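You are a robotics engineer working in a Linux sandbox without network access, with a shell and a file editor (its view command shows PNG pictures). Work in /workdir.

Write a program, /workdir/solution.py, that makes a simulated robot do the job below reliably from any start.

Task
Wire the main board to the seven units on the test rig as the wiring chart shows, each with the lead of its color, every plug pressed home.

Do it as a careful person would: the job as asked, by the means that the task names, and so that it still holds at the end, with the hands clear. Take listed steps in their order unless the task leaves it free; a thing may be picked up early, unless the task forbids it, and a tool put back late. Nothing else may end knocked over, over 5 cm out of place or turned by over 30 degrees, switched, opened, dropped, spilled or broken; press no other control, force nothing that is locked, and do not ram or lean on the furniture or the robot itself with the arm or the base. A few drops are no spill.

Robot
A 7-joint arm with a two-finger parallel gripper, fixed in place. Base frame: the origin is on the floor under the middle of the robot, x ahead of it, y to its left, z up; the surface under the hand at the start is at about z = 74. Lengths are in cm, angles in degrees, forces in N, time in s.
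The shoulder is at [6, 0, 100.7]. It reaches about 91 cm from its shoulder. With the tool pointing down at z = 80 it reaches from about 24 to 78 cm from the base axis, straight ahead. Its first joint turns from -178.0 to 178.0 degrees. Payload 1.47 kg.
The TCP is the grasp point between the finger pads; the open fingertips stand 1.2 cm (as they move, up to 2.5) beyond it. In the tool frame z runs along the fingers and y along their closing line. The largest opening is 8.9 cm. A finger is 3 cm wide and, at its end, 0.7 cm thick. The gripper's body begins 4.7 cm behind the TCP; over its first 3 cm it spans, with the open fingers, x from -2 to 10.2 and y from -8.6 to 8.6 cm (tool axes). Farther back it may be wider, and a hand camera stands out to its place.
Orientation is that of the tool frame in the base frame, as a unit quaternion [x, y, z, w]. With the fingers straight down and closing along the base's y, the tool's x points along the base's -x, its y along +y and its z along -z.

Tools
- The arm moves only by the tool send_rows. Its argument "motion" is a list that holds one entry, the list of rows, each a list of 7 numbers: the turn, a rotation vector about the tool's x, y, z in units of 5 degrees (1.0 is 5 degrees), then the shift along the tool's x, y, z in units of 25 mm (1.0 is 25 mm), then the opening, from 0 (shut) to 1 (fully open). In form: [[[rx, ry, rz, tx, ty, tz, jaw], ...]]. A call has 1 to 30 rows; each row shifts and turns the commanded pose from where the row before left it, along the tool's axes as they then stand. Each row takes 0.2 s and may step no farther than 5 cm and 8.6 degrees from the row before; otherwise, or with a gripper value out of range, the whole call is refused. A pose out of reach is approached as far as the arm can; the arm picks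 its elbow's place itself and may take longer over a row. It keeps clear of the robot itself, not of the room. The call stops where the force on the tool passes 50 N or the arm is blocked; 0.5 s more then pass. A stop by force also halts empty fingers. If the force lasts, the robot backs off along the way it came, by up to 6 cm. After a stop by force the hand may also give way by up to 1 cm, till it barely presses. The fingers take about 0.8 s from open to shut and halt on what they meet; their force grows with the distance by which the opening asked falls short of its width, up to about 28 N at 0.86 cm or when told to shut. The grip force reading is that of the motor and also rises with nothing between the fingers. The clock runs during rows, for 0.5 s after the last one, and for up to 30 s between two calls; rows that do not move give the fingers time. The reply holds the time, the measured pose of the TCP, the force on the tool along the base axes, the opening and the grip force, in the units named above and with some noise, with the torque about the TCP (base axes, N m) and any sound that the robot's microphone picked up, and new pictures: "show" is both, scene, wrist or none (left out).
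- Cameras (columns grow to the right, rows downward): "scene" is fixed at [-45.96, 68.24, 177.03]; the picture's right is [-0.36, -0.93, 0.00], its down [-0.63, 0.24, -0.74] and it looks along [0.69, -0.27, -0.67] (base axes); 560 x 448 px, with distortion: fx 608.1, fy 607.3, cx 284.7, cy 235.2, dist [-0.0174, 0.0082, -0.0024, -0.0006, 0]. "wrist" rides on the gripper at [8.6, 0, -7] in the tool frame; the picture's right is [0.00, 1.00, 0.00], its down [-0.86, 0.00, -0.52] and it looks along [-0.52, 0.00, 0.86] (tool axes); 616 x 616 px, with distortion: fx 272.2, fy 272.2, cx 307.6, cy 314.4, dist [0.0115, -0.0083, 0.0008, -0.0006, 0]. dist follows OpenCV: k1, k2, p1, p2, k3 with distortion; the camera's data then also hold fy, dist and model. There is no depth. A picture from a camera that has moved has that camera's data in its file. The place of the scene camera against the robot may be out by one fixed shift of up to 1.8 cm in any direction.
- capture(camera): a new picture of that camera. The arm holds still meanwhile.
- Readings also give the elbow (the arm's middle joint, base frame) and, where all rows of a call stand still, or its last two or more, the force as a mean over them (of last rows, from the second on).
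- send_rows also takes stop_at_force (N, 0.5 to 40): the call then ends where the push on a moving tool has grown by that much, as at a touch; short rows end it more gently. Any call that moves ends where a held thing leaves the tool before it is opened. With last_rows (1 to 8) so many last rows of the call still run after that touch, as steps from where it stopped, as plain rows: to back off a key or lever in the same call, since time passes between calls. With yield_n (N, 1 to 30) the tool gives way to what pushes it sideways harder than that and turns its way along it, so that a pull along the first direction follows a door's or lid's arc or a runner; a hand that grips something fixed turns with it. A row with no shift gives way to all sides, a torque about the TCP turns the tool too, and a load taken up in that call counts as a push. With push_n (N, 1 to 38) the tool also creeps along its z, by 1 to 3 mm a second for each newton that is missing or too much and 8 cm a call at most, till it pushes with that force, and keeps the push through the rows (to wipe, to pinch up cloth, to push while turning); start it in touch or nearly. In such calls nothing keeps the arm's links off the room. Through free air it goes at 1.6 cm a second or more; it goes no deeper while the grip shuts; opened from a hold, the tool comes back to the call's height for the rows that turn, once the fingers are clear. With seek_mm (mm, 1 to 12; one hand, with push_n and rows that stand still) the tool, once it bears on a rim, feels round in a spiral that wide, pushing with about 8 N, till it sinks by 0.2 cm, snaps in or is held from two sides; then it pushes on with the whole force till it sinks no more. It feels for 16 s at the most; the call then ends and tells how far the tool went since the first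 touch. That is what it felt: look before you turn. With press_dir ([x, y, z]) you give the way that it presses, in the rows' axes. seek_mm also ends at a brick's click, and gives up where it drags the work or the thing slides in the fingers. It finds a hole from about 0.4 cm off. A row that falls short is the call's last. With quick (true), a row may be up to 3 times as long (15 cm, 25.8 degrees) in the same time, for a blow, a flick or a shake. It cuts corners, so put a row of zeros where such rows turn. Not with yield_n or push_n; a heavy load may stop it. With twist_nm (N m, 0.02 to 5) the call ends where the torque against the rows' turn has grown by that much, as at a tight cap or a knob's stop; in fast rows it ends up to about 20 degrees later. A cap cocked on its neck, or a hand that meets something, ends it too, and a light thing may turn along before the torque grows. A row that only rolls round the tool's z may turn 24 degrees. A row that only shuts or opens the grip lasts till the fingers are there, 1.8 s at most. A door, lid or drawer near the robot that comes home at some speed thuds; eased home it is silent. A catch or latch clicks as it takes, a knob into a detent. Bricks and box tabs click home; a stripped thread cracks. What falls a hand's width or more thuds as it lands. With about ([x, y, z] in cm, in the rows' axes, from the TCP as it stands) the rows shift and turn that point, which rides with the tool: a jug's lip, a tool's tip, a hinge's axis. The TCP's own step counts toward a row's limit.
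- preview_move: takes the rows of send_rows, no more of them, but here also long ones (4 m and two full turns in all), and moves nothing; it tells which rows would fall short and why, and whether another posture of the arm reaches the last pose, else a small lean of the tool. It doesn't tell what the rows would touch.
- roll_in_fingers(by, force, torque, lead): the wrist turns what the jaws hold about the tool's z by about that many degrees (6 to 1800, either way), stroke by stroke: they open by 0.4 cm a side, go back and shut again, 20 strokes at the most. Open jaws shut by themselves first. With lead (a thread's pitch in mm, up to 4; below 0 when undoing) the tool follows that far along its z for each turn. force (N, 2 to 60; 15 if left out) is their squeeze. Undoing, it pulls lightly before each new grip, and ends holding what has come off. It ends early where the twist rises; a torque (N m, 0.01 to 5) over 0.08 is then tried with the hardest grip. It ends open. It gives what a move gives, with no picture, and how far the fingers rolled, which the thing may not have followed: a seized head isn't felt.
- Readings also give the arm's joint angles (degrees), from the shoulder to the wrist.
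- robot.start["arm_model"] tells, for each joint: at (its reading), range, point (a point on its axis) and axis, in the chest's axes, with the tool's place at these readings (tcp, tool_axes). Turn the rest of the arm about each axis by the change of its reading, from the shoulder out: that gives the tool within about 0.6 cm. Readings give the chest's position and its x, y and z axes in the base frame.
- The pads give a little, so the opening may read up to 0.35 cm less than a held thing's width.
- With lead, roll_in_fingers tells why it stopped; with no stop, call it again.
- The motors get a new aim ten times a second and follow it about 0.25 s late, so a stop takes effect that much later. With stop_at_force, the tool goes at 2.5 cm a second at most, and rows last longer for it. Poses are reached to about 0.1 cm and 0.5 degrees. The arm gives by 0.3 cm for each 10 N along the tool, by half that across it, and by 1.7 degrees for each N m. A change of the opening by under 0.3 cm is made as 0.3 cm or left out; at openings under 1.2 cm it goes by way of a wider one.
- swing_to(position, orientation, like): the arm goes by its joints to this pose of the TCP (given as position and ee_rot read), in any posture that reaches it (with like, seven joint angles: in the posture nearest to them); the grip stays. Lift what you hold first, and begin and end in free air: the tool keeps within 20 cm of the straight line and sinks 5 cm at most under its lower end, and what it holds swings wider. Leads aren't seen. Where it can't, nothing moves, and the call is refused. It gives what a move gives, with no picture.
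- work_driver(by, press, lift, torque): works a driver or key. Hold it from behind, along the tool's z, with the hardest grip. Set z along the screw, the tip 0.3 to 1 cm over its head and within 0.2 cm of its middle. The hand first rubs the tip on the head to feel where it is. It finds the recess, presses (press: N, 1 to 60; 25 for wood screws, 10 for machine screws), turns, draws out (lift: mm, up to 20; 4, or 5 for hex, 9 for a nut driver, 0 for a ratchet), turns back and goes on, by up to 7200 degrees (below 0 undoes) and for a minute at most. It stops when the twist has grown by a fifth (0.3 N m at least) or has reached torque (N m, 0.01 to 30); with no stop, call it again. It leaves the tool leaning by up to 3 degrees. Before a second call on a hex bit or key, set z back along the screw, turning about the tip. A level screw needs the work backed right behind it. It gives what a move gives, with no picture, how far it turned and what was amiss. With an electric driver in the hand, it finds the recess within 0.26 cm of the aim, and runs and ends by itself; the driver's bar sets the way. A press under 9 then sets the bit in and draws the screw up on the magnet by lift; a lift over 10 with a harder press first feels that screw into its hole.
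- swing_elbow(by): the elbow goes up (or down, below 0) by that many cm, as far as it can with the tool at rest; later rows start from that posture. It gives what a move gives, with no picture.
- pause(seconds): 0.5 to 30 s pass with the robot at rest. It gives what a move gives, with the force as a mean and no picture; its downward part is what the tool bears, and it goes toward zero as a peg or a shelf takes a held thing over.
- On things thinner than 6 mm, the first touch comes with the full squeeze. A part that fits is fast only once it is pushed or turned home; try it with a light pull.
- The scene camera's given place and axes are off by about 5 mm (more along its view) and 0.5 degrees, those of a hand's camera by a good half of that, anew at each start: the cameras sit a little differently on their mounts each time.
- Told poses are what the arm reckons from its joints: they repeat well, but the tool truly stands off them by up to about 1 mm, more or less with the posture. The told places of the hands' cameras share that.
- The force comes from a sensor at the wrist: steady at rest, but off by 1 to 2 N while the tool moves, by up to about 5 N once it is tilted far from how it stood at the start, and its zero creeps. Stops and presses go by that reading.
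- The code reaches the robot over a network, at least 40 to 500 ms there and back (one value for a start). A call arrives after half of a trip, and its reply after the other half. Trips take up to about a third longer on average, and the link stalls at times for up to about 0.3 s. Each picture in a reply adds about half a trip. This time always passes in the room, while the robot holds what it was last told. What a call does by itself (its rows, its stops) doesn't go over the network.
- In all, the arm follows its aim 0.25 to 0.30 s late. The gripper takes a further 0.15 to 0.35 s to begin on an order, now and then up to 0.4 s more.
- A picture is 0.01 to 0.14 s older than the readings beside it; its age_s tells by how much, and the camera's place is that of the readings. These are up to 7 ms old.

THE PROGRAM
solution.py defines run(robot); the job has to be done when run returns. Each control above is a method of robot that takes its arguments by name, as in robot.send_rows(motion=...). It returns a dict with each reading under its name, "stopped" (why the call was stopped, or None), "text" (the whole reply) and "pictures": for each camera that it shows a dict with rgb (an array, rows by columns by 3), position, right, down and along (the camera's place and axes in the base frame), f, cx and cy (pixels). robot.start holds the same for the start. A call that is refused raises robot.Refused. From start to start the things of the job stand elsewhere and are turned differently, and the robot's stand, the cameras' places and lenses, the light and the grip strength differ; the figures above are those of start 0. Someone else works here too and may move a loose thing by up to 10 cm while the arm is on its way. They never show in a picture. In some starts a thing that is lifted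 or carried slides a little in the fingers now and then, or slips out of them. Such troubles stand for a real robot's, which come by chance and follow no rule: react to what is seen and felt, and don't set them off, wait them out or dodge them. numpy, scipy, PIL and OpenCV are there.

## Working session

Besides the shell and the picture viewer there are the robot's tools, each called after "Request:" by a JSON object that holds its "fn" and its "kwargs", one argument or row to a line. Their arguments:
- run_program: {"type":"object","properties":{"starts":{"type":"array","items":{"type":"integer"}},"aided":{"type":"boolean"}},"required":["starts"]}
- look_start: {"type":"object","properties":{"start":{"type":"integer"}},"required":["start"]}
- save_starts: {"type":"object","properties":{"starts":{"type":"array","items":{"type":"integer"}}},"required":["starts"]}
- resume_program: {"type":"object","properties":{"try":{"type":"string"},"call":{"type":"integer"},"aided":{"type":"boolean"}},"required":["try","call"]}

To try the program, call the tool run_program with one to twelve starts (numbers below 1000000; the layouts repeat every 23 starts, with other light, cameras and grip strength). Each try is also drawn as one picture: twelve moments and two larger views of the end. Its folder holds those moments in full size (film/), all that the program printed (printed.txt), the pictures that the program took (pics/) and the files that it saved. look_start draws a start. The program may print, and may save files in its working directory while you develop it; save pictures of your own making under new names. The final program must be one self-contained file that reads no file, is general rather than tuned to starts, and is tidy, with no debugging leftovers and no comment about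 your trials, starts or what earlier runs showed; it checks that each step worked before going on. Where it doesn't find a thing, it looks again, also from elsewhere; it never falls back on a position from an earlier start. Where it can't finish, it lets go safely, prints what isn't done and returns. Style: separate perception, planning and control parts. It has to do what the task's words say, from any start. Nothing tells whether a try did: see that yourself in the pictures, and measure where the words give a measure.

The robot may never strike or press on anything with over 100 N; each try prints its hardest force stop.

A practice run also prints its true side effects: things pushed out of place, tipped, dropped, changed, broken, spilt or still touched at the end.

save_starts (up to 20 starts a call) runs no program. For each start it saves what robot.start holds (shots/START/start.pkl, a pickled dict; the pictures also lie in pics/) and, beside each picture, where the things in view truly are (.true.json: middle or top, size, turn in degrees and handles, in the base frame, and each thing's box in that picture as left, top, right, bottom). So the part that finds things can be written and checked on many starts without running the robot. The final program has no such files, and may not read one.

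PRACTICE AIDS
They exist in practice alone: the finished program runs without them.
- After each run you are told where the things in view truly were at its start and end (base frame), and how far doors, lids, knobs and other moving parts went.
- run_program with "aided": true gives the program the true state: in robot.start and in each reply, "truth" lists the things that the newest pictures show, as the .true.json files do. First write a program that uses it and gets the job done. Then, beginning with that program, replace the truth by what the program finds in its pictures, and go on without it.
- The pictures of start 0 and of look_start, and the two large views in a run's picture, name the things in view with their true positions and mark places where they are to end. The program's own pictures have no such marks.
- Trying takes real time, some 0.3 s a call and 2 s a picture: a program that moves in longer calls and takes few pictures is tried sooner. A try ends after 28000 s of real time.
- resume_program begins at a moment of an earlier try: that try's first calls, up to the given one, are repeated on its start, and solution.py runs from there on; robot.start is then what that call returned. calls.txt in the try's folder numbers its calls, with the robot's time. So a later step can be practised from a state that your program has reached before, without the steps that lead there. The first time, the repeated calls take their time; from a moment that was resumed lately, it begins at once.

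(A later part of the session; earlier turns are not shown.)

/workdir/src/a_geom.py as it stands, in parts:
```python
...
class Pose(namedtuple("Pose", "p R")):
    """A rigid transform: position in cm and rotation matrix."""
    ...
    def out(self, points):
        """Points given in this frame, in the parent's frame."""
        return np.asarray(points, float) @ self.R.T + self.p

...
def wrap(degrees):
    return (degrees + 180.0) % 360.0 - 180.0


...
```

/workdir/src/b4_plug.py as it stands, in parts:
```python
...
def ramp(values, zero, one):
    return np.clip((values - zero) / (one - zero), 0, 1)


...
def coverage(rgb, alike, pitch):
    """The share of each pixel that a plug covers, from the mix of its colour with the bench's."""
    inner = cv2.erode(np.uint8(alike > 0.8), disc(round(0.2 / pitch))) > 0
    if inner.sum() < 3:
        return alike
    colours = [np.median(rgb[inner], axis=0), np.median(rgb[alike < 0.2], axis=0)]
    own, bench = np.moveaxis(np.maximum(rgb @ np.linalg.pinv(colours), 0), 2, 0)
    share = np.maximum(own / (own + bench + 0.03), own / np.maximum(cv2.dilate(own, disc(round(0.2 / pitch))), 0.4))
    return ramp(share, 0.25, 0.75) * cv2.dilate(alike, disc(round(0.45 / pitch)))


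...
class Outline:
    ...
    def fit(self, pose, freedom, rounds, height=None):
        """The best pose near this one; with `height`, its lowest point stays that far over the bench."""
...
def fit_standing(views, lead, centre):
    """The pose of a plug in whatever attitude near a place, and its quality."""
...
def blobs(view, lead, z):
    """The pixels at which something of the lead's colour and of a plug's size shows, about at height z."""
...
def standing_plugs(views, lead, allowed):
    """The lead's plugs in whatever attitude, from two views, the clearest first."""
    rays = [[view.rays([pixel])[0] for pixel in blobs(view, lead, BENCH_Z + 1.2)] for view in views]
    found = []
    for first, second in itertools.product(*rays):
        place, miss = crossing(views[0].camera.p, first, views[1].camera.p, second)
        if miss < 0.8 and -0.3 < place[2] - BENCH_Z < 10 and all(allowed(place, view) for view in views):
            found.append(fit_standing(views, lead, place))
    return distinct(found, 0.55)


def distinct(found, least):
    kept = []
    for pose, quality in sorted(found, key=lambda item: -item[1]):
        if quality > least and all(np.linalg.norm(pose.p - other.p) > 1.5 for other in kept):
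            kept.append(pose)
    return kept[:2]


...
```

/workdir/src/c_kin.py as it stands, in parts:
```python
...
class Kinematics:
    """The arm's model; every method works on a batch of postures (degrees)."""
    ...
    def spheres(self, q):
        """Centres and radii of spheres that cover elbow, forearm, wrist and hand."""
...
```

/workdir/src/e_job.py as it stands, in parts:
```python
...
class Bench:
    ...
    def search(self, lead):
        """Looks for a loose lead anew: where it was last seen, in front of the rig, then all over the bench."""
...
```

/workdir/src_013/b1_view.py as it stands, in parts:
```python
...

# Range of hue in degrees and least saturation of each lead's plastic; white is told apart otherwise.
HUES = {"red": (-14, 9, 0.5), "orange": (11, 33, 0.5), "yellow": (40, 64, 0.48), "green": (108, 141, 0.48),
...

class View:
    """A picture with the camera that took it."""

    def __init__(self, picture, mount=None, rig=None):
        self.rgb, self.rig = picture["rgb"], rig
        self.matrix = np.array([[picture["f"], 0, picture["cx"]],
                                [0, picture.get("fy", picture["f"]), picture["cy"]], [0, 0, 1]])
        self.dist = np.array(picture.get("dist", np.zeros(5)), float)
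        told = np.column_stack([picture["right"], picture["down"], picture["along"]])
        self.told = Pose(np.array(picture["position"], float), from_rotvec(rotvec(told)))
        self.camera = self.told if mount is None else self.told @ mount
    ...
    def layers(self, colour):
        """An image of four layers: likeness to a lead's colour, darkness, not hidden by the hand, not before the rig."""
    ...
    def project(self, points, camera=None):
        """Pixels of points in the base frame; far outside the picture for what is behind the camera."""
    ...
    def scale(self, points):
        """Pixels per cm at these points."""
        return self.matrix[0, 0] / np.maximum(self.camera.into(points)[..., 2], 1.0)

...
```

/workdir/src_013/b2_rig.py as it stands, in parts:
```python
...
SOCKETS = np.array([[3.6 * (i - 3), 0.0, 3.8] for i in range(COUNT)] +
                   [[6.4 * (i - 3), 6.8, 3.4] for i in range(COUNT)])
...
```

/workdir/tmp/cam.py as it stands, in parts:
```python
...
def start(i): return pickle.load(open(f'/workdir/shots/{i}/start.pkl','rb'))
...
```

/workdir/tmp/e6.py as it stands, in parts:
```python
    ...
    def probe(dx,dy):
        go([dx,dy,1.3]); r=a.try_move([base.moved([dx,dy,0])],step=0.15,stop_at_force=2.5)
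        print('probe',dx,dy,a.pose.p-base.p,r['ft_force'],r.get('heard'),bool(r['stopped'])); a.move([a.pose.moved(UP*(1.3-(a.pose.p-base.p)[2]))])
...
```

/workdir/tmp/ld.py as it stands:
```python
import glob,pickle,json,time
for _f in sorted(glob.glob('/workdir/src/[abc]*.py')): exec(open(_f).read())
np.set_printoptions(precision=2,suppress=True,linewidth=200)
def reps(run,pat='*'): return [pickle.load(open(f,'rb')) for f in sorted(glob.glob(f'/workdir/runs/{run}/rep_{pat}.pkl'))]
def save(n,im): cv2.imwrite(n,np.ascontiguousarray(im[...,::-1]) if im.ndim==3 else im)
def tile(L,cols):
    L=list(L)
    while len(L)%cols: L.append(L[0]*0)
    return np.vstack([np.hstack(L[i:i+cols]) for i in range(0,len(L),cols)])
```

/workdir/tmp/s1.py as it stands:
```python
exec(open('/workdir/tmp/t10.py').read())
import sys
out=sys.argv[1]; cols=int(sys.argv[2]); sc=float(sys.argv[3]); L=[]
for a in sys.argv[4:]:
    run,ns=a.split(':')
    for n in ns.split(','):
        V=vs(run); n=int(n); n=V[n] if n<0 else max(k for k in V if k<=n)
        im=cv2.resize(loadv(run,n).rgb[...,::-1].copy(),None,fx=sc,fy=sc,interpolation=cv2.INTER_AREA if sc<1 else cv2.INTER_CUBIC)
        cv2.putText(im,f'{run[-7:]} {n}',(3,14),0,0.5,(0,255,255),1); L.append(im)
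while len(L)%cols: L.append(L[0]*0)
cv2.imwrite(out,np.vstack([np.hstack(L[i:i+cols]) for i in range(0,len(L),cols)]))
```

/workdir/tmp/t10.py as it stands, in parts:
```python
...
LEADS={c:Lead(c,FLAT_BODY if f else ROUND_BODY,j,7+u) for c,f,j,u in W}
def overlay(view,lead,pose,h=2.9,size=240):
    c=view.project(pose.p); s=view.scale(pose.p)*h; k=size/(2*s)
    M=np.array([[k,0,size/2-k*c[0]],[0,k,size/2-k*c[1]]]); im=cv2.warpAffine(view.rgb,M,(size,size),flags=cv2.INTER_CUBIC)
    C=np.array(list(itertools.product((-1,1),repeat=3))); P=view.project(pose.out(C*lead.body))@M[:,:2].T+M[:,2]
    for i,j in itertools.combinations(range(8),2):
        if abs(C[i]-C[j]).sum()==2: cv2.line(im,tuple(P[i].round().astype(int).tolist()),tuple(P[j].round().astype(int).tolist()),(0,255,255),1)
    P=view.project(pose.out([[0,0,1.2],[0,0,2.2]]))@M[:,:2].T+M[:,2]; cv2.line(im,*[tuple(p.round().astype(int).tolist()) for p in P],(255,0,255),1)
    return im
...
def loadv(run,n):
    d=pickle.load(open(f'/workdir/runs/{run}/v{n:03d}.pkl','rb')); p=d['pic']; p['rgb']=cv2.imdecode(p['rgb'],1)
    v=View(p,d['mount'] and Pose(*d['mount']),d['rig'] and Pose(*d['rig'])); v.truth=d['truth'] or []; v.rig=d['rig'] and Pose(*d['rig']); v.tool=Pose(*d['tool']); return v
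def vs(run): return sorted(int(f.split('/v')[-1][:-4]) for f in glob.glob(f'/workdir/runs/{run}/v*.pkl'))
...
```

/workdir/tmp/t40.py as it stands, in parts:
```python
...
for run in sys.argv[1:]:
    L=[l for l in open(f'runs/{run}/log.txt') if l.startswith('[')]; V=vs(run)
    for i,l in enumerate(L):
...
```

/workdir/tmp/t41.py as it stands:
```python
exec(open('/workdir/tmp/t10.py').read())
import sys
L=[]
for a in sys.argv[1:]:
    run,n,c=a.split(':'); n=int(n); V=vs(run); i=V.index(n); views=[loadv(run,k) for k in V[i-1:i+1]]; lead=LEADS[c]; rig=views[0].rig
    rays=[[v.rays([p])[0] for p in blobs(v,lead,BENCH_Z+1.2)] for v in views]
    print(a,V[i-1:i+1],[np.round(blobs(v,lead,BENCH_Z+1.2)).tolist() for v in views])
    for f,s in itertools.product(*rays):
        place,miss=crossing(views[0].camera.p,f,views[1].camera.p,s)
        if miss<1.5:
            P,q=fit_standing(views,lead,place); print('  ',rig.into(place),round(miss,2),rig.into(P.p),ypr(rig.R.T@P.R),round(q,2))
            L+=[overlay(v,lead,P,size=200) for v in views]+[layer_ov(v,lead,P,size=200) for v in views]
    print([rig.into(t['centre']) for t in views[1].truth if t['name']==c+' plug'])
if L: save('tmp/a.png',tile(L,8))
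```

View /workdir/tmp/a.png

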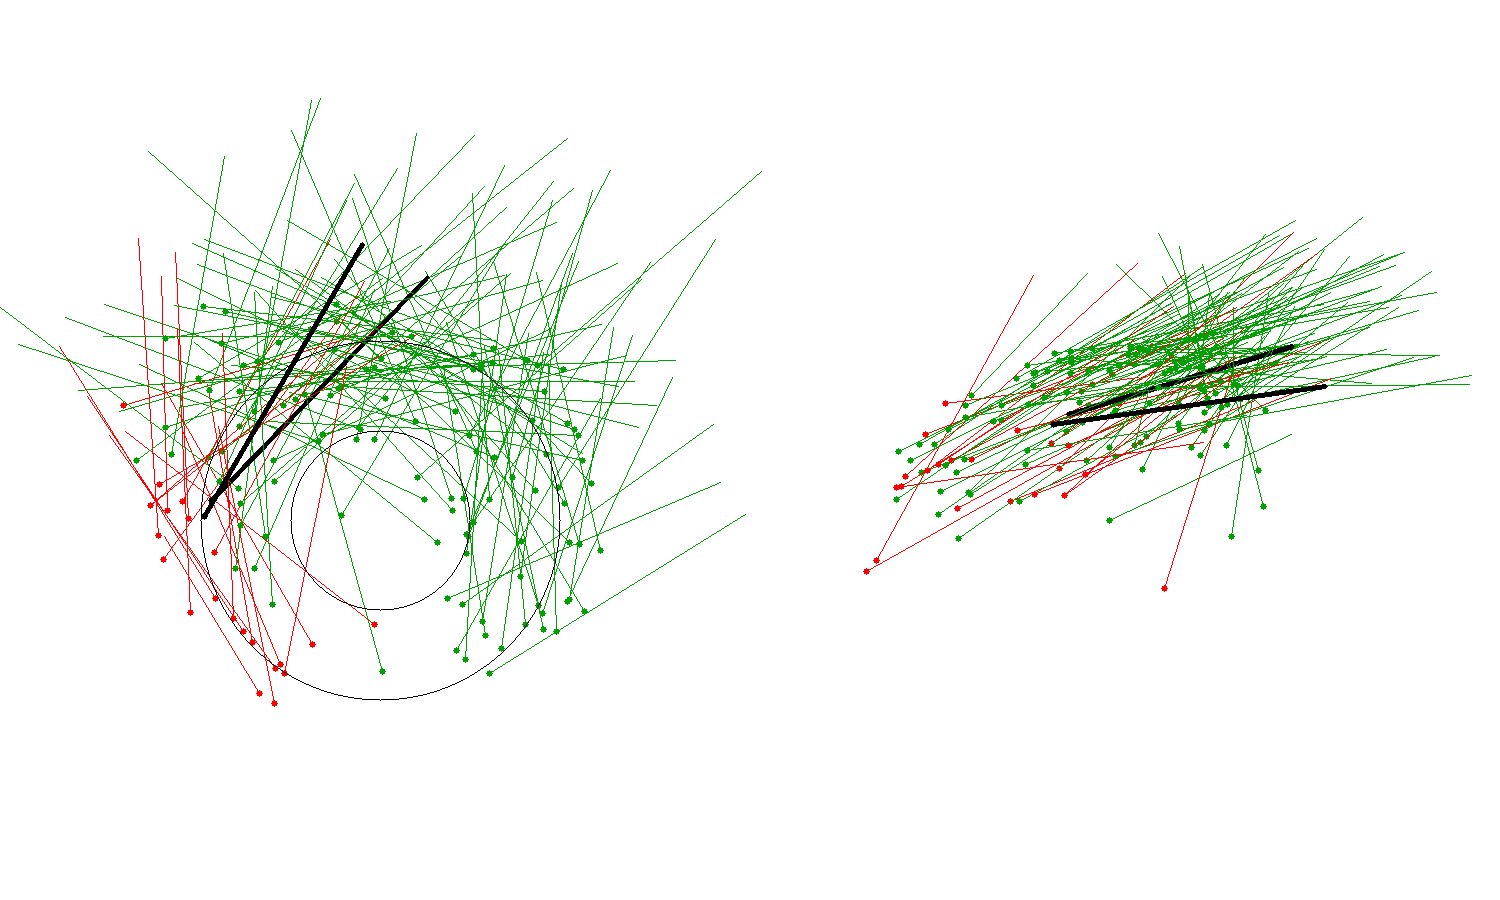

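```bash
cd /workdir; cat > tmp/t43.py <<'EOF'
exec(open('/workdir/tmp/ld.py').read())
import re
st=pickle.load(open('shots/4/start.pkl','rb')); K=Kinematics(st)
D=pickle.load(open('runs/018_start4/probe.pkl','rb'))
good=np.array([b+s*(a-b) for b,q,a,r in D if r=='ok' for s in (1,)])
bad=[q for b,q,a,r in D if r=='refused']; blk=[a for b,q,a,r in D if 'block' in r]+[np.array([-64,-50,42,137,-150,-37,-97.])]
seen=set()
for f in glob.glob('runs/01[357]_start*/log.txt'):
    for l in open(f):
        m=re.search(r'REFUSED.*\[(.*)\]',l)
        if m and m[1] not in seen: seen.add(m[1]); bad.append([float(x) for x in m[1].split()])
def sph(Q):
    Q=np.array(Q,float); c,r=K.spheres(Q); up=K.points[0]+0.6*(c[:,:1]-K.points[0]); return np.concatenate([up,c],1),np.r_[5.5,r]
cg,r=sph(good); cb,_=sph(bad); ck,_=sph(blk); print(np.round(blk))
def score(a,b):
    def d(c):
        s=np.clip((c-a)@(b-a)/((b-a)@(b-a)),0,1); return (np.linalg.norm(c-a-s[...,None]*(b-a),axis=-1)-r).min(axis=1)
    g,bb,k=d(cg),d(cb),d(ck); t=np.sort(g)[2]; return (bb<t).mean(),t,k
res=[]
rng=np.random.default_rng(0)
for i in range(20000):
    a=np.array([rng.uniform(-30,10),rng.uniform(0,45),rng.uniform(70,125)]); b=a+[rng.normal(0,15),rng.normal(0,15),rng.uniform(1,60)]; res.append((*score(a,b),a,b))
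for x in sorted(res,key=lambda x:-x[0])[:12]: print(np.round(x[0],2),np.round(x[1],1),x[2].round(1),x[3].round(),x[4].round())
print([k for k in st]); print([l for l in st['text'].split('\n')][:12])
for k in range(12): print(pickle.load(open(f'shots/{k}/start.pkl','rb'))['pictures']['scene']['position'],end=' ')
EOF
python tmp/t43.py | cut -c1-600
```

```text
[[ -70.  -48.   31.  135.   42.   97.   88.]
 [ -70.  -48.   31.  135.   42.   97.   88.]
 [ -64.  -50.   42.  137. -150.  -37.  -97.]]
0.87 3.4 [2.6 2.6 2.2] [-12.  29.  95.] [ -6.  15. 144.]
0.84 18.2 [21.5 21.5 19.5] [ -6.  38. 104.] [-28.  16. 107.]
0.84 4.1 [3.7 3.7 3.2] [ -7.  21. 106.] [ -9.  22. 135.]
0.84 8.8 [9.2 9.2 8.6] [-23.  21.  97.] [ -3.  30. 146.]
0.84 9.6 [8.9 8.9 8.6] [-16.  29. 113.] [  3.  20. 171.]
0.84 6.2 [5.9 5.9 4.7] [-14.  16.  95.] [ -6.  27. 134.]
0.84 6.8 [6.1 6.1 5.7] [-12.  27. 103.] [ -6.  20. 156.]
0.84 6.4 [5.6 5.6 5.3] [-13.  30. 100.] [ -6.  18. 150.]
0.83 6.5 [5.7 5.7 5.4] [-15.  31.  87.] [ -8.  22. 135.]
0.83 19.3 [20.9 20.9 19.7] [-3. 34. 99.] [-40.  11. 109.]
0.83 10.4 [ 9.9 10.   9.3] [-14.  30. 113.] [ -2.  23. 166.]
0.83 3.2 [2.4 2.5 2. ] [-6. 20. 97.] [ -9.  22. 152.]
['stopped', 'text', 'time', 'position', 'ee_rot', 'ft_force', 'wrist_torque', 'width', 'gripper_force', 'joint angles', 'elbow', 'chest position', 'chest axes', 'pictures', 'arm_model']
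['time: 0.0', 'position: [42.76, 31.98, 106.71]', 'ee_rot: [0.0, 1.0, 0.0, 0.0]', 'ft_force: [0.0, 0.0, 0.0]', 'wrist_torque: [0.0, 0.0, 0.0]', 'width: 8.88', 'gripper_force: 0.0', 'joint angles: [39.1, 1.6, 2.0, 98.7, 0.0, 79.8, -138.9]', 'elbow: [10.59, 3.9, 129.8]', 'chest position: [-0.01, 0.0, 100.68]', 'chest axes: [[1.0, 0.0, 0.0], [0.0, 1.0, 0.0], [0.0, 0.0, 1.0]]']
[-45.96  68.24 177.03] [  6.38 -78.99 161.73] [ 12.02 -85.85 152.44] [ 10.26  30.96 174.7 ] [ 18.08 -80.51 153.62] [ 26.12  50.31 156.68] [ -1.68  51.47 146.27] [ 18.68 -64.29 168.86] [  45.82 -104.22  142.03] [  71.23 -101.53  213.12] [ 23.85  44.73 164.32] [ 23.63  90.97 169.71] 
```

```bash
cd /workdir; python - <<'EOF'
import re
s=open('src/b4_plug.py').read()
s=s.replace("    if inner.sum() < 3:\n","    if min(inner.sum(), (alike < 0.2).sum()) < 3:\n")
open('src/b4_plug.py','w').write(s)
EOF
sed -i 's/if miss<1.5:/if miss<0.8 and -0.3<place[2]-74<10 and rig.into(place)[1]<14:/' tmp/t41.py; python tmp/t41.py 015_start4:588:orange 015_start4:133:purple | grep -v "^015" | awk '$NF>0.4'; python tmp/s1.py tmp/b.png 4 0.6 015_start4:586,588,131,133;  python -c "
import cv2,numpy as np
a=cv2.imread('/workdir/tmp/a.png'); b=cv2.imread('/workdir/tmp/b.png'); cv2.imwrite('/workdir/tmp/a.png',b)"
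```

```text
   [10.75 -0.17  4.84] 0.08 [10.75 -0.04  5.06] [ -61.4   86.2 -153.6] 0.77
   [10.51  0.22  7.8 ] 0.19 [10.84 -0.13  5.26] [-139.9   88.1  -48.2] 0.74
[]
   [-3.63 -0.1   4.95] 0.09 [-3.4  -0.22  5.09] [134.   33.9  90.2] 0.58
   [ 11.77 -12.84   6.99] 0.5 [ 11.49 -13.05   6.13] [-79.8 -39.4  80.6] 0.59
[array([ 10.67, -12.79,   1.16]), array([-3.47,  0.18,  4.96])]
```

View /workdir/tmp/a.png

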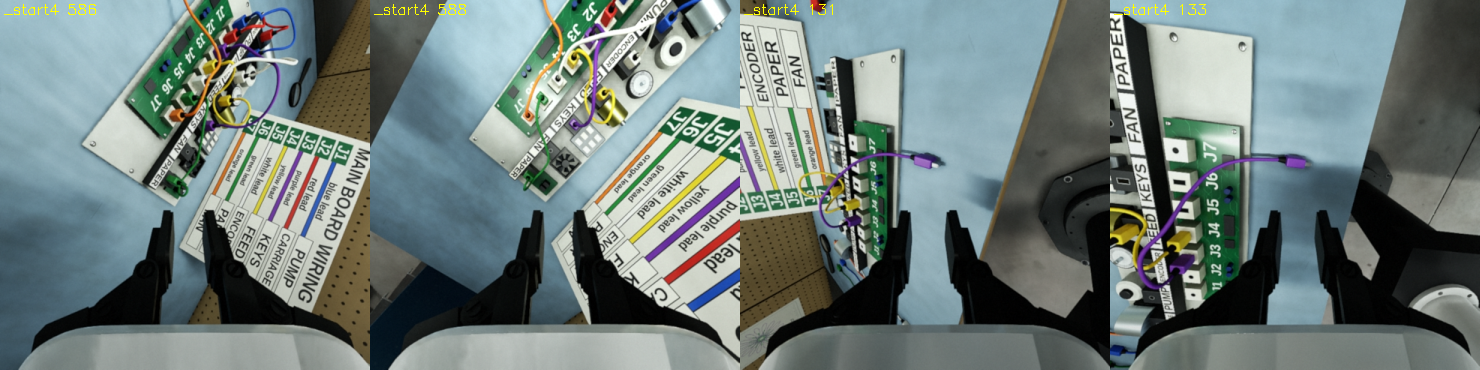

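```bash
cd /workdir; cat > tmp/t44.py <<'EOF'
exec(open('/workdir/tmp/t10.py').read())
L=[]
V=vs('015_start4'); print([k for k in V if 570<k<590])
for run,n,c,P in (('015_start4',131,'purple',[10.67,-12.79,1.16]),('015_start4',133,'purple',[10.67,-12.79,1.16]),('015_start4',V[V.index(582)-1],'orange',[-3,-13,1]),('015_start4',582,'orange',[-3,-13,1])):
    v=loadv(run,n); p=Pose(v.rig.out(P),np.eye(3)); px=v.project(p.p).round().astype(int)
    print(n,px,v.hsv[px[1],px[0]],np.round(blobs(v,LEADS[c],75.2)).tolist()[:5])
    import copy; w=copy.copy(v); w.rgb=np.uint8(np.dstack([v.layers(c)[...,0]]*3)*255)
    L+=[overlay(v,LEADS[c]._replace(body=np.zeros(3)),p,h=6,size=300),overlay(w,LEADS[c]._replace(body=np.zeros(3)),p,h=6,size=300)]
save('tmp/a.png',tile(L,4))
EOF
python tmp/t44.py
```

```text
[580, 582, 586, 588]
131 [307 266] [272.23   0.43   0.73] [[189.0, 368.0], [144.0, 320.0], [157.0, 304.0], [246.0, 257.0], [137.0, 362.0]]
133 [306 267] [273.49   0.61   0.72] [[122.0, 437.0], [308.0, 271.0], [67.0, 474.0], [54.0, 424.0], [93.0, 379.0]]
580 [309 274] [194.68   0.18   0.92] [[340.0, 491.0], [414.0, 446.0], [422.0, 424.0], [399.0, 368.0], [418.0, 436.0]]
582 [310 272] [199.87   0.32   0.42] [[314.0, 498.0], [321.0, 250.0], [534.0, 511.0], [549.0, 501.0], [357.0, 513.0]]
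```

View /workdir/tmp/a.png

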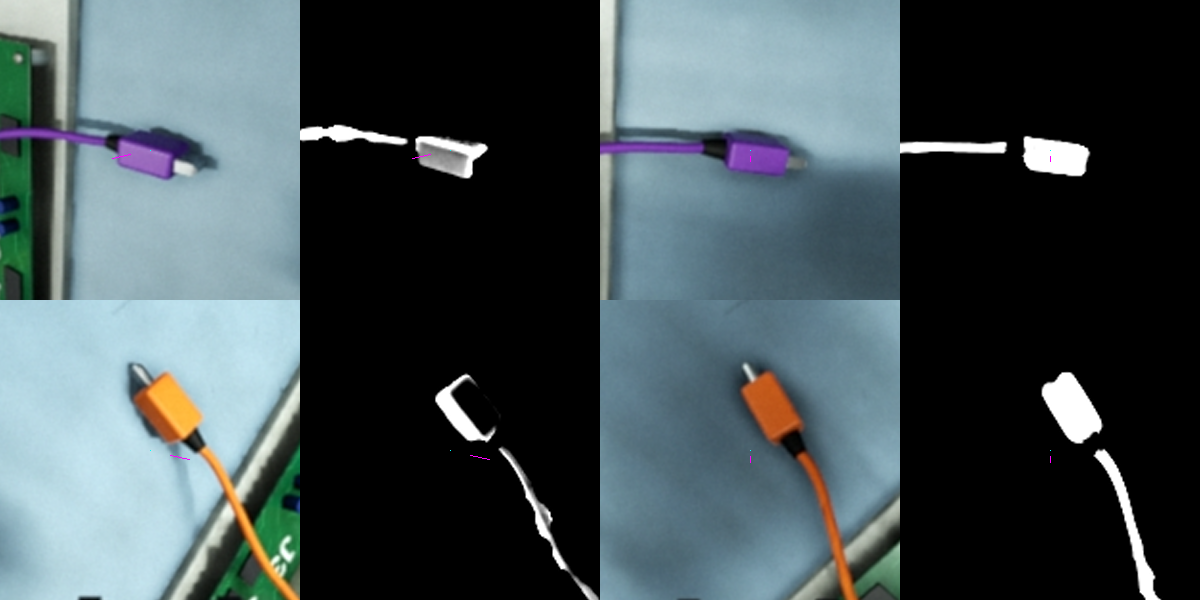

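```bash
cd /workdir; cat > tmp/t45.py <<'EOF'
exec(open('/workdir/tmp/t10.py').read())
import re
S={c:[] for c in LEADS}; B=[]
for run in [f'015_start{k}' for k in range(12)]:
    V=vs(run); items=[]
    for l in open(f'runs/{run}/log.txt'):
        m=re.search(r'\[(\d+) .*inspect (\w+) \[([^\]]*)\].* h 0.0',l)
        if m: items.append((int(m[1]),m[2],[float(x) for x in m[3].split()]))
    for n,c,P in items:
        i=V.index(n)
        for k in V[i-1:i+3]:
            v=loadv(run,k); p=v.rig.out(P); px=v.project(p); s=v.scale(p)
            if not(20<px[0]<590 and 20<px[1]<480) or k>n+9: continue
            rr,cc=np.indices(v.hsv.shape[:2]); d=np.hypot(cc-px[0],rr-px[1])/s
            H=v.hsv[d<0.42]; S[c]+=list(H[np.random.default_rng(0).choice(len(H),12)]); H=v.hsv[(d>2.5)&(d<4)]; B+=list(H[np.random.default_rng(0).choice(len(H),12)])
S['bench']=B; pickle.dump(S,open('tmp/cols.pkl','wb'))
im=np.full((1000,1500,3),255,np.uint8); col=dict(red=(0,0,255),orange=(0,128,255),yellow=(0,200,200),green=(0,160,0),blue=(255,0,0),purple=(200,0,160),white=(0,0,0),bench=(200,200,150))
for c in ['bench']+list(LEADS):
    for h,s,v in S[c]:
        x=int((h+30)%360*4); cv2.circle(im,(x,int(490-s*480)),1,col[c],-1)
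        if c not in('white',): cv2.circle(im,(x,int(990-v*480)),1,col[c],-1)
for h in range(-30,330,10): cv2.line(im,((h+30)*4,495),((h+30)*4,505),(0,0,0)); cv2.putText(im,str(h),((h+30)*4,515),0,0.3,(0,0,0))
for s in range(11): cv2.putText(im,str(s/10),(1450,int(490-s*48)),0,0.4,(0,0,0)); cv2.putText(im,str(s/10),(1450,int(990-s*48)),0,0.4,(0,0,0))
cv2.imwrite('tmp/a.png',im)
EOF
python tmp/t45.py
```

```text
(no output)
```

View /workdir/tmp/a.png

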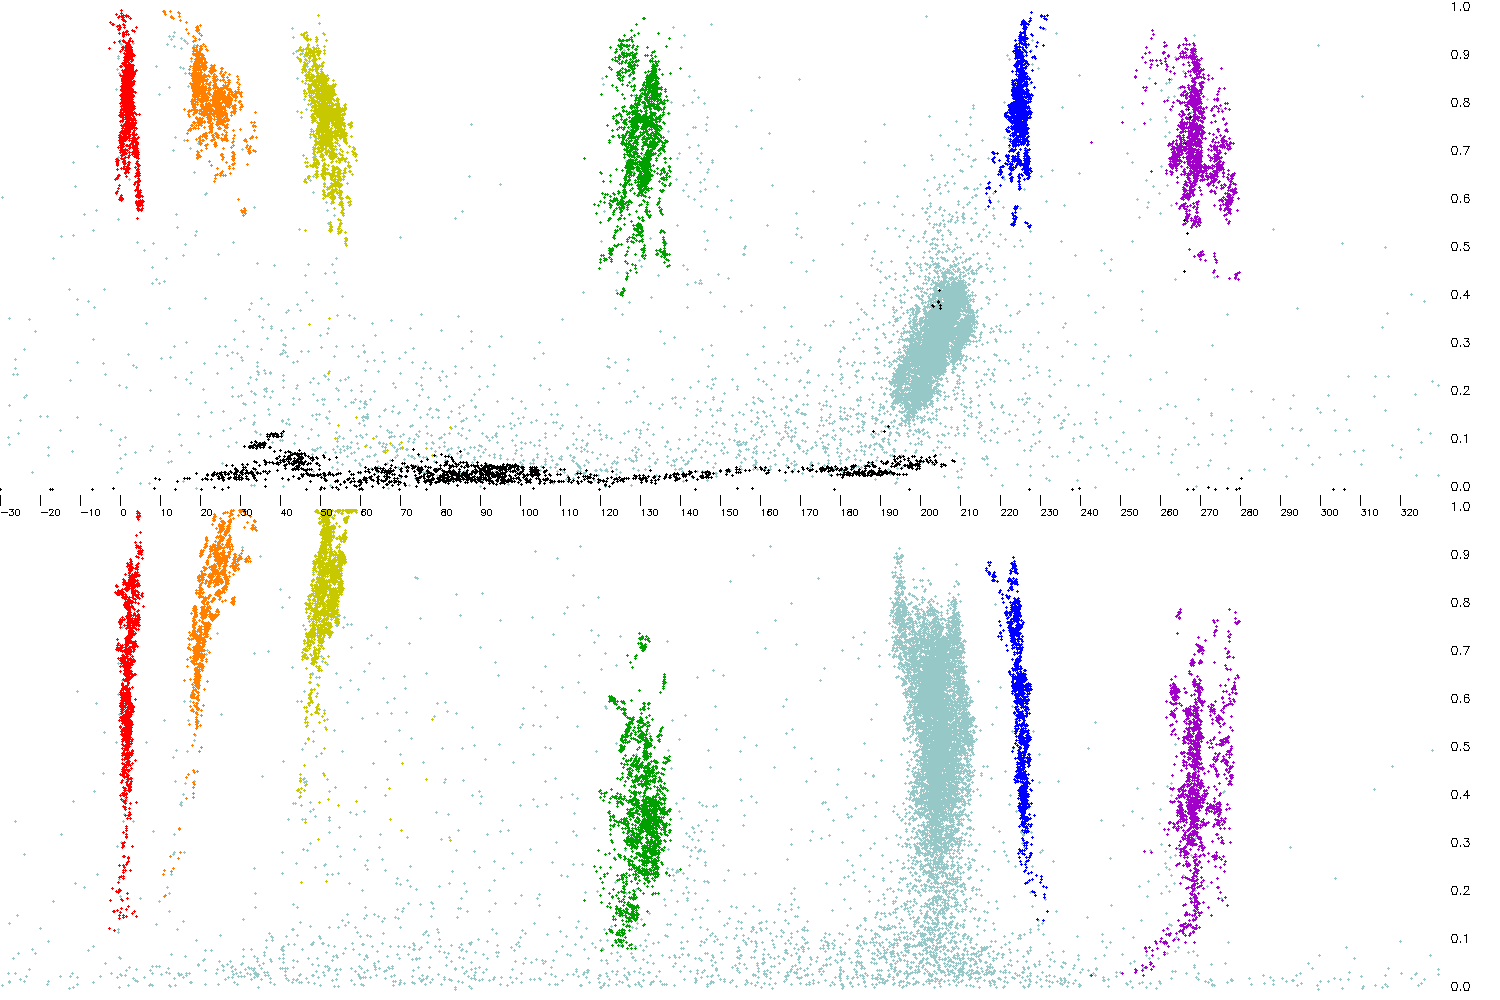

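```bash
cd /workdir; rm -rf src_015; cp -r src src_015; grep -n "HUES" src/*.py; cat src/b3_chart.py | sed -n 1,83p | grep -n "likeness\|hue_mask\|layers"; cat tmp/t37.py
```

```text
src/b1_view.py:5:HUES = {"red": (-14, 9, 0.5), "orange": (11, 33, 0.5), "yellow": (40, 64, 0.48), "green": (108, 141, 0.48),
src/b3_chart.py:68:    names = list(HUES) + ["white"]
src/b3_chart.py:74:        shares[row] = [hue_mask(hsv, low - 4, high + 4, 0.35).mean() for low, high, _ in HUES.values()] + \
src/b4_plug.py:23:        low, high, least = HUES[colour]
src/e_job.py:36:        self.records = {colour: Record() for colour in (*HUES, "white")}
74:        shares[row] = [hue_mask(hsv, low - 4, high + 4, 0.35).mean() for low, high, _ in HUES.values()] + \
exec(open('/workdir/tmp/t10.py').read())
import re,sys
def inspections(runs):
    for run in runs:
        for l in open(f'/workdir/runs/{run}/log.txt'):
            m=re.match(r'\[(\d+) \d+s\]\s+inspect (\w+) \[(.*?)\] \[(.*?)\]',l)
            if m: yield run,int(m[1]),m[2],np.array(m[3].split(),float),np.array(m[4].split(),float)
def tr(v,col,p):
    c=[t for t in v.truth if t['name']==col+' plug' and np.linalg.norm(t['centre']-p)<2.5]
    return c[0] if c else None
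if 'NOMAIN' not in globals():
  E=[];t0=time.time()
  for run,n,col,p,a in inspections(sys.argv[1:]):
    views=[loadv(run,k) for k in [k for k in vs(run) if k<=n][-2:]]; rig=views[0].rig; P=rig.out(p); lead=LEADS[col]
    F=standing_plugs(views,lead,lambda q,v:np.linalg.norm(q-P)<3)
    if not F: print(run,n,col,'NONE'); continue
    Q=F[0]; y=ypr((rig.inverse()@Q).R); t=tr(views[1],col,Q.p); q=Outline(views,lead,Q.p,0.09).quality(Q)
    e=np.r_[Q.into(t['centre']),90-t['tilt']-y[1]] if t else None
    if t: E.append(np.r_[e,abs(y[1])>3])
    if abs(wrap(y[0]-a[0]))>8 or abs(y[1]-a[1])>5 or (t and (abs(e[:3]).max()>.15 or abs(e[3])>4)) or q<.65: print(run[-7:],n,col,p,a,'->',y,'err',e,f'q {q:.2f}')
  E=np.array(E)
  for k in (0,1): print('reared' if k else 'flat',(E[:,4]==k).sum(),E[E[:,4]==k,:4].mean(0),E[E[:,4]==k,:4].std(0))
  print(time.time()-t0)
```

```bash
cd /workdir; cp src/b4_plug.py /tmp/b4_old.py; cp src/b1_view.py /tmp/b1_old.py; (python tmp/t37.py 015_start{3,4,7,10,11} > /tmp/old37.txt 2>&1 &) ; sleep 3; python - <<'EOF'
s=open('src/b1_view.py').read()
old=s[s.index('# Range of hue'):s.index('\n\nclass View')]
new='''# Each lead's plastic in dim light: its range of hue in degrees and its least saturation; then how bright light
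# shifts the hue and lowers the saturation. White is told apart otherwise.
HUES = {"red": (-14, 8, 0.52, 3, 0.12), "orange": (10, 33, 0.52, 8, 0.12), "yellow": (39, 62, 0.5, 6, 0.12),
        "green": (108, 141, 0.48, 0, 0.15), "blue": (218, 243, 0.54, -6, 0.06), "purple": (249, 295, 0.44, 0, 0.14)}
'''
s=s.replace(old,new); open('src/b1_view.py','w').write(s)
s=open('src/b4_plug.py').read()
s=s.replace('''        low, high, least = HUES[colour]
        return (ramp(abs(wrap(hue - (low + high) / 2)) - (high - low) / 2, 3, -3)
                * ramp(saturation, least - 0.1, least + 0.1) * ramp(value, 0.04, 0.08))
''','''        low, high, least, drift, fade = HUES[colour]
        return (ramp(abs(wrap(hue - (low + high) / 2 - drift * ramp(value, 0.6, 1.0))) - (high - low) / 2, 3, -3)
                * ramp(saturation - least + fade * ramp(value, 0.3, 0.75), -0.1, 0.1) * ramp(value, 0.04, 0.08))
''')
s=s.replace('''            found.append(fit_standing(views, lead, place))
    return distinct(found, 0.55)''','''            found.append(fit_standing(views, lead, place))
    return distinct([fit for fit in found if allowed(fit[0].p, views[0])], 0.55)''')
open('src/b4_plug.py','w').write(s)
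s=open('src/b3_chart.py').read()
s=s.replace("for low, high, _ in HUES.values()","for low, high, *_ in HUES.values()"); open('src/b3_chart.py','w').write(s)
EOF
sed -n 60,83p src/b3_chart.py; python tmp/t37.py 015_start{3,4,7,10,11} 2>&1 | cut -c1-170; echo OLD; cut -c1-170 /tmp/old37.txt
```

```text
    if len(cols) < 20 or len(rows) < 8:
        return np.zeros((16, 96), np.float32)
    cut = cv2.resize(ink[rows[0]:rows[-1] + 1, cols[0]:cols[-1] + 1], (96, 16), interpolation=cv2.INTER_AREA)
    return standardised(cv2.GaussianBlur(cut, (0, 0), 1.2))


def read_chart(chart_view, chart, rig_view, rig):
    """For each board socket its lead's colour and its unit's place in the row, and how sure that is."""
    names = list(HUES) + ["white"]
    shares = np.zeros((COUNT, len(names)))
    for row, y in enumerate(CHART_ROWS):
        bar = chart_view.sample(chart_view.rgb.astype(np.float32) / 255,
                                grid(chart, np.linspace(-12, 3, 40), y - 0.75 + np.linspace(-0.15, 0.15, 3)))
        hsv = cv2.cvtColor(bar, cv2.COLOR_RGB2HSV)
        shares[row] = [hue_mask(hsv, low - 4, high + 4, 0.35).mean() for low, high, *_ in HUES.values()] + \
                      [(hsv[..., 1] < 0.25).mean()]
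    charted = [word(chart_view, chart @ Pose(np.array([12.2, y, 0]), np.eye(3)), 6.7, 1.2) for y in CHART_ROWS]
    labels = [word(rig_view, rig @ Pose(place - [0, 2.35, 0], np.eye(3)), 2.92, 0.68) for place in SOCKETS[COUNT:]]
    alike = np.array([[(first * second).sum() for second in labels] for first in charted])
    rows, colours = linear_sum_assignment(-shares)
    units = linear_sum_assignment(-alike)[1]
    rivals = np.where(np.eye(COUNT, dtype=bool)[units], -1, alike).max(axis=1)
    return ([(names[colour], int(place)) for colour, place in zip(colours, units)],
            min(shares[rows, colours].min() / 2, np.sort(alike[rows, units] - rivals)[1]))
_start3 145 yellow [17.3 -8.9  1.2] [-99.  25.   3.] -> [-99.5  25.4   2.8] err [-0.04  0.09 -0.15  4.6 ] q 0.95
_start4 20 yellow [26.1 14.4  0.7] [87. -0.  0.] -> [87.3 -0.   0. ] err [ 0.   -0.01  0.16  0.  ] q 0.95
_start4 85 purple [35.6 18.9  0.6] [96. -0.  0.] -> [96.3 -0.   0. ] err [0.   0.07 0.15 0.  ] q 0.98
015_start4 133 purple NONE
_start4 150 purple [ 10.5 -12.9   1.1] [-91.  12.  92.] -> [-91.4  11.6  92.8] err [-0.13 -0.01 -0.16  2.4 ] q 0.91
_start4 183 white [-26.6  16.6   0.6] [80. -0.  0.] -> [80.1 -0.   0. ] err [ 0.   -0.03  0.2   0.  ] q 0.87
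_start4 389 red [31.4 13.7  0.7] [93. -0.  0.] -> [92.6 -0.   0. ] err [ 0.   -0.01  0.19  0.  ] q 0.95
_start4 456 blue [-34.7  20.7   0.7] [84. -0.  0.] -> [84.1 -0.   0. ] err [0.   0.04 0.19 0.  ] q 0.97
_start4 512 blue [  3.7 -13.4   0.9] [-88.   9.  -4.] -> [-89.1  12.3   3.6] err [-0.12 -0.03 -0.17 -3.3 ] q 0.89
_start7 524 blue [-39.3  10.    0.6] [87. -0.  0.] -> [86.9 -0.   0. ] err [0.   0.16 0.14 0.  ] q 0.97
_start7 557 blue [  4.6 -11.6   1. ] [-86.  13. 173.] -> [-86.6  12.5  -6.9] err [ 0.   -0.15  0.02  1.5 ] q 0.93
start10 603 red [ 15.4 -10.8   0.7] [10. -0.  0.] -> [ 9.6 -0.   0. ] err [ 0.    0.15 -0.03  0.  ] q 0.96
start10 712 red [  6.1 -15.1   0.7] [-70.  -0.   0.] -> [-71.4   6.3  -2.1] err [-0.13  0.02  0.21 -6.3 ] q 0.90
start10 747 blue [-38.9  24.4   0.7] [86. -0.  0.] -> [85.7 -0.   0. ] err [ 0.    0.25 -0.04  0.  ] q 0.97
start10 779 blue [ 6.7 -8.9  1.3] [-82.  20. 156.] -> [-81.7  19.8 155.4] err [-0.05  0.04  0.03  7.2 ] q 0.96
start11 56 purple [  9.4 -12.5   1.3] [-102.   26.  106.] -> [-102.    26.2  106. ] err [-0.05  0.08 -0.   -4.2 ] q 0.95
start11 228 white [ -7.2 -10.5   1.3] [-45.   2. 105.] -> [-44.7   1.6 105.3] err [-0.06  0.27 -0.03  5.4 ] q 0.92
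flat 32 [-0.    0.03  0.05  0.23] [0.01 0.09 0.1  0.99]
reared 30 [-0.03  0.01 -0.01  0.2 ] [0.09 0.07 0.09 2.88]
47.74092149734497
OLD
_start3 145 yellow [17.3 -8.9  1.2] [-99.  25.   3.] -> [-99.4  25.1   2.8] err [-0.04  0.09 -0.15  4.9 ] q 0.95
_start4 20 yellow [26.1 14.4  0.7] [87. -0.  0.] -> [87.2 -0.   0. ] err [ 0.   -0.02  0.17  0.  ] q 0.93
_start4 85 purple [35.6 18.9  0.6] [96. -0.  0.] -> [96.3 -0.   0. ] err [0.   0.07 0.15 0.  ] q 0.98
_start4 133 purple [ 11.5 -13.    6.1] [-80. -39.  81.] -> [-79.8 -39.4  80.6] err None q 0.59
_start4 150 purple [ 10.5 -12.9   1.1] [-91.  12.  92.] -> [-91.4  11.8  92.4] err [-0.13 -0.01 -0.16  2.2 ] q 0.89
_start4 183 white [-26.6  16.6   0.6] [80. -0.  0.] -> [80.1 -0.   0. ] err [ 0.   -0.03  0.2   0.  ] q 0.87
_start4 389 red [31.4 13.7  0.7] [93. -0.  0.] -> [92.6 -0.   0. ] err [ 0.   -0.01  0.19  0.  ] q 0.95
_start4 456 blue [-34.7  20.7   0.7] [84. -0.  0.] -> [84.1 -0.   0. ] err [0.   0.04 0.19 0.  ] q 0.97
_start4 512 blue [  3.7 -13.4   0.9] [-88.   9.  -4.] -> [-88.    8.5  -4.2] err [-0.04 -0.04 -0.16  0.5 ] q 0.75
_start7 524 blue [-39.3  10.    0.6] [87. -0.  0.] -> [86.9 -0.   0. ] err [0.   0.16 0.14 0.  ] q 0.97
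_start7 557 blue [  4.6 -11.6   1. ] [-86.  13. 173.] -> [-86.5  12.8 173.2] err [0.   0.16 0.02 1.2 ] q 0.93
start10 603 red [ 15.4 -10.8   0.7] [10. -0.  0.] -> [ 9.6 -0.   0. ] err [ 0.    0.15 -0.03  0.  ] q 0.96
start10 712 red [  6.1 -15.1   0.7] [-70.  -0.   0.] -> [-70.2  -0.    0. ] err [0.   0.01 0.21 0.  ] q 0.94
start10 747 blue [-38.9  24.4   0.7] [86. -0.  0.] -> [85.8 -0.   0. ] err [ 0.    0.26 -0.05  0.  ] q 0.95
start10 779 blue [ 6.7 -8.9  1.3] [-82.  20. 156.] -> [-81.7  19.7 155.6] err [-0.05  0.03  0.03  7.3 ] q 0.96
start11 56 purple [  9.4 -12.5   1.3] [-102.   26.  106.] -> [-102.    26.2  106. ] err [-0.05  0.08 -0.   -4.2 ] q 0.94
start11 228 white [ -7.2 -10.5   1.3] [-45.   2. 105.] -> [-44.7   1.6 105.3] err [-0.06  0.27 -0.03  5.4 ] q 0.92
flat 33 [-0.    0.03  0.05  0.22] [0.01 0.09 0.1  0.98]
reared 29 [-0.03  0.03 -0.02  0.63] [0.08 0.07 0.09 2.58]
48.203843116760254
```

```bash
cd /workdir; python tmp/t41.py 015_start0:245:purple 015_start1:222:yellow 015_start1:794:yellow 015_start8:1252:purple 015_start0:300:white 015_start4:133:purple 015_start4:582:orange 2>&1 | grep -v "^015" | awk '$NF>0.45'; cat > tmp/t46.py <<'EOF'
exec(open('/workdir/tmp/t10.py').read())
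L=[]
for run,n,c,P in (('015_start0',245,'purple',[9.9,7.3,3]),('015_start1',222,'yellow',[7.9,2.4,4.3]),('015_start1',794,'yellow',[8.7,2.6,3]),('015_start8',1252,'purple',[-3.6,8.1,2.1])):
    V=vs(run)
    for k in V[V.index(n)-1:V.index(n)+1]:
        v=loadv(run,k); L.append(overlay(v,LEADS[c]._replace(body=np.zeros(3)),Pose(v.rig.out(P),np.eye(3)),h=10,size=380))
save('tmp/a.png',tile(L,4))
EOF
python tmp/t46.py
```

```text
   [9.91 7.4  3.19] 0.0 [9.91 7.35 3.02] [121.1  16.9  24.2] 0.91
[array([9.91, 7.36, 2.92]), array([-3.51, -0.17,  5.12])]
   [7.82 2.49 4.34] 0.19 [7.92 2.4  4.36] [-51.4  -7.7 -24.9] 0.83
[array([0.02, 0.  , 4.95]), array([7.83, 2.37, 4.25])]
   [8.73 2.42 3.26] 0.01 [8.72 2.58 2.98] [174.5  10.6  79.3] 0.93
   [ 0.76 11.39  3.53] 0.2 [ 0.71 11.26  4.12] [-72.   -6.3  90.3] 0.71
   [-0.03 -0.07  4.7 ] 0.26 [-0.15  0.08  4.39] [127.2  60.1 109.8] 0.51
   [10.37  0.39  6.98] 0.17 [10.1   0.66  6.38] [ 49.4  53.3 151.7] 0.55
[array([-0.08,  0.1 ,  4.95]), array([8.63, 2.57, 2.75])]
   [-3.47 -0.04  4.57] 0.01 [-3.48 -0.01  4.88] [140.9  85.8 -37.2] 0.85
   [-3.64  8.07  2.38] 0.0 [-3.59  8.15  2.15] [-134.6   28.2  100.1] 0.94
[array([-3.53,  8.11,  2.04]), array([-3.58,  0.01,  4.84])]
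   [-11.77   9.09   3.35] 0.31 [-11.97   9.09   3.44] [-168.5   16.2 -137.7] 0.6
   [-9.68 11.86  1.16] 0.32 [-9.46 12.37  0.85] [165.   10.4 179. ] 0.68
   [-7.69 10.26  3.15] 0.61 [-7.01 11.2   2.26] [38.6 29.6 47.6] 0.52
   [-14.33   9.68   3.17] 0.62 [-13.64  10.37   2.31] [58.6 43.5  8.4] 0.49
   [-21.95  12.7    0.09] 0.23 [-21.91  12.39   1.89] [83.6 54.8 87.1] 0.53
   [-22.46   7.36   4.61] 0.63 [-22.18   7.65   1.82] [  53.2   82.2 -131.9] 0.59
   [-22.25  10.36   2.03] 0.31 [-22.2   10.97   1.49] [86.9 34.2 83.7] 0.62
[array([-15.76,   7.37,   2.22]), array([ 3.42, -0.15,  5.22])]
   [-3.64 -0.1   4.95] 0.08 [-3.41 -0.23  5.09] [134.4  34.1  90.8] 0.57
   [ 10.55 -13.01   1.65] 0.06 [ 10.55 -12.93   1.2 ] [-92.2  16.6  92.7] 0.9
[array([ 10.67, -12.79,   1.16]), array([-3.47,  0.18,  4.96])]
   [10.8   0.15  4.97] 0.3 [10.87  0.3   4.98] [ 70.3  77.8 -15.3] 0.92
   [13.5   9.33  0.73] 0.47 [13.53  9.4   1.49] [-116.4   -0.3   11.4] 0.74
   [ -4.73 -13.5    1.2 ] 0.14 [ -4.74 -13.45   1.14] [-102.    21.6    7.6] 0.91
[]
```

View /workdir/tmp/a.png

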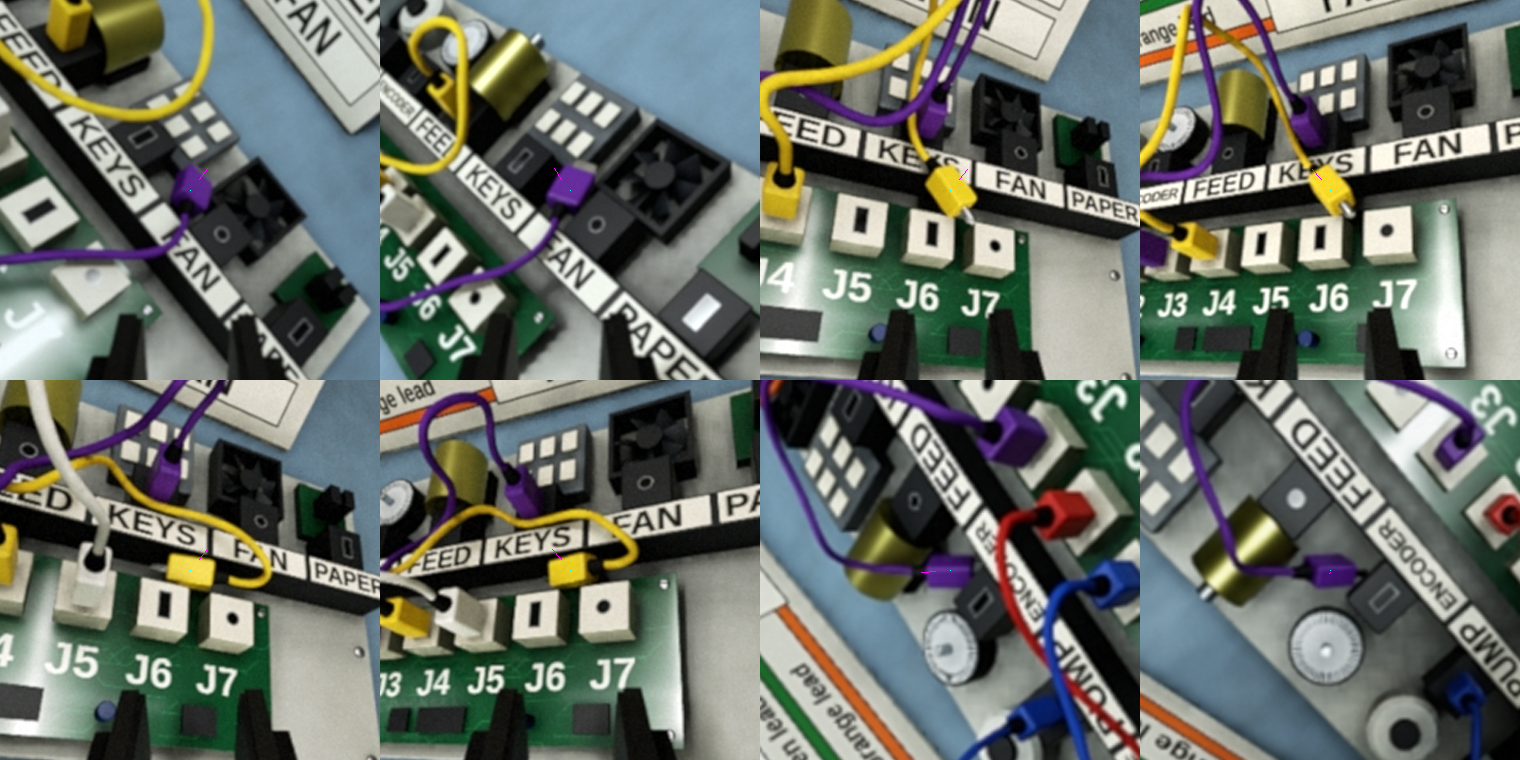

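```bash
cd /workdir; cat > tmp/t47.py <<'EOF'
exec(open('/workdir/tmp/t10.py').read())
B=[([-22.5,-7,0],[22.5,14,0.8]),([-14,-6.3,1.2],[14,2.4,1.8]),([-22.3,3.6,0.8],[22.3,5.3,3.4])]
B+=[(s-[1.25,1.25,2],s+[1.25,1.25,0]) for s in SOCKETS[:7]]+[(s-[1.3,1.3,2.6],s+[1.3,1.3,0]) for s in SOCKETS[7:]]+[(s+[-2.2,1.6,-2.6],s+[2.2,6.3,1.2]) for s in SOCKETS[7:]]
V=vs('015_start7'); L=[]
rig=loadv('015_start7',V[5]).rig; m=pickle.load(open(f'runs/015_start7/v{V[5]:03d}.pkl','rb'))['mount']
for k in (V[0],V[2],V[3]):
    v=loadv('015_start7',k); v.camera=v.told@Pose(*m); S=2.6; im=cv2.resize(v.rgb,None,fx=S,fy=S,interpolation=cv2.INTER_CUBIC); C=np.array(list(itertools.product((0,1),repeat=3))); allp=[]
    for lo,hi in B:
        lo,hi=np.array(lo,float),np.array(hi,float); P=(v.project(rig.out(lo+C*(hi-lo)))+.5)*S-.5; allp.append(P)
        for i,j in itertools.combinations(range(8),2):
            if abs(C[i]-C[j]).sum()==1 and (C[i][2] or C[j][2]): cv2.line(im,tuple(P[i].round().astype(int).tolist()),tuple(P[j].round().astype(int).tolist()),(255,0,255),1)
    L.append(im)
o=np.vstack([L[0][380:1080,100:1500],L[2][300:1050,100:1500]]); save('tmp/a.png',o)
EOF
python tmp/t47.py
```

```text
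(no output)
```

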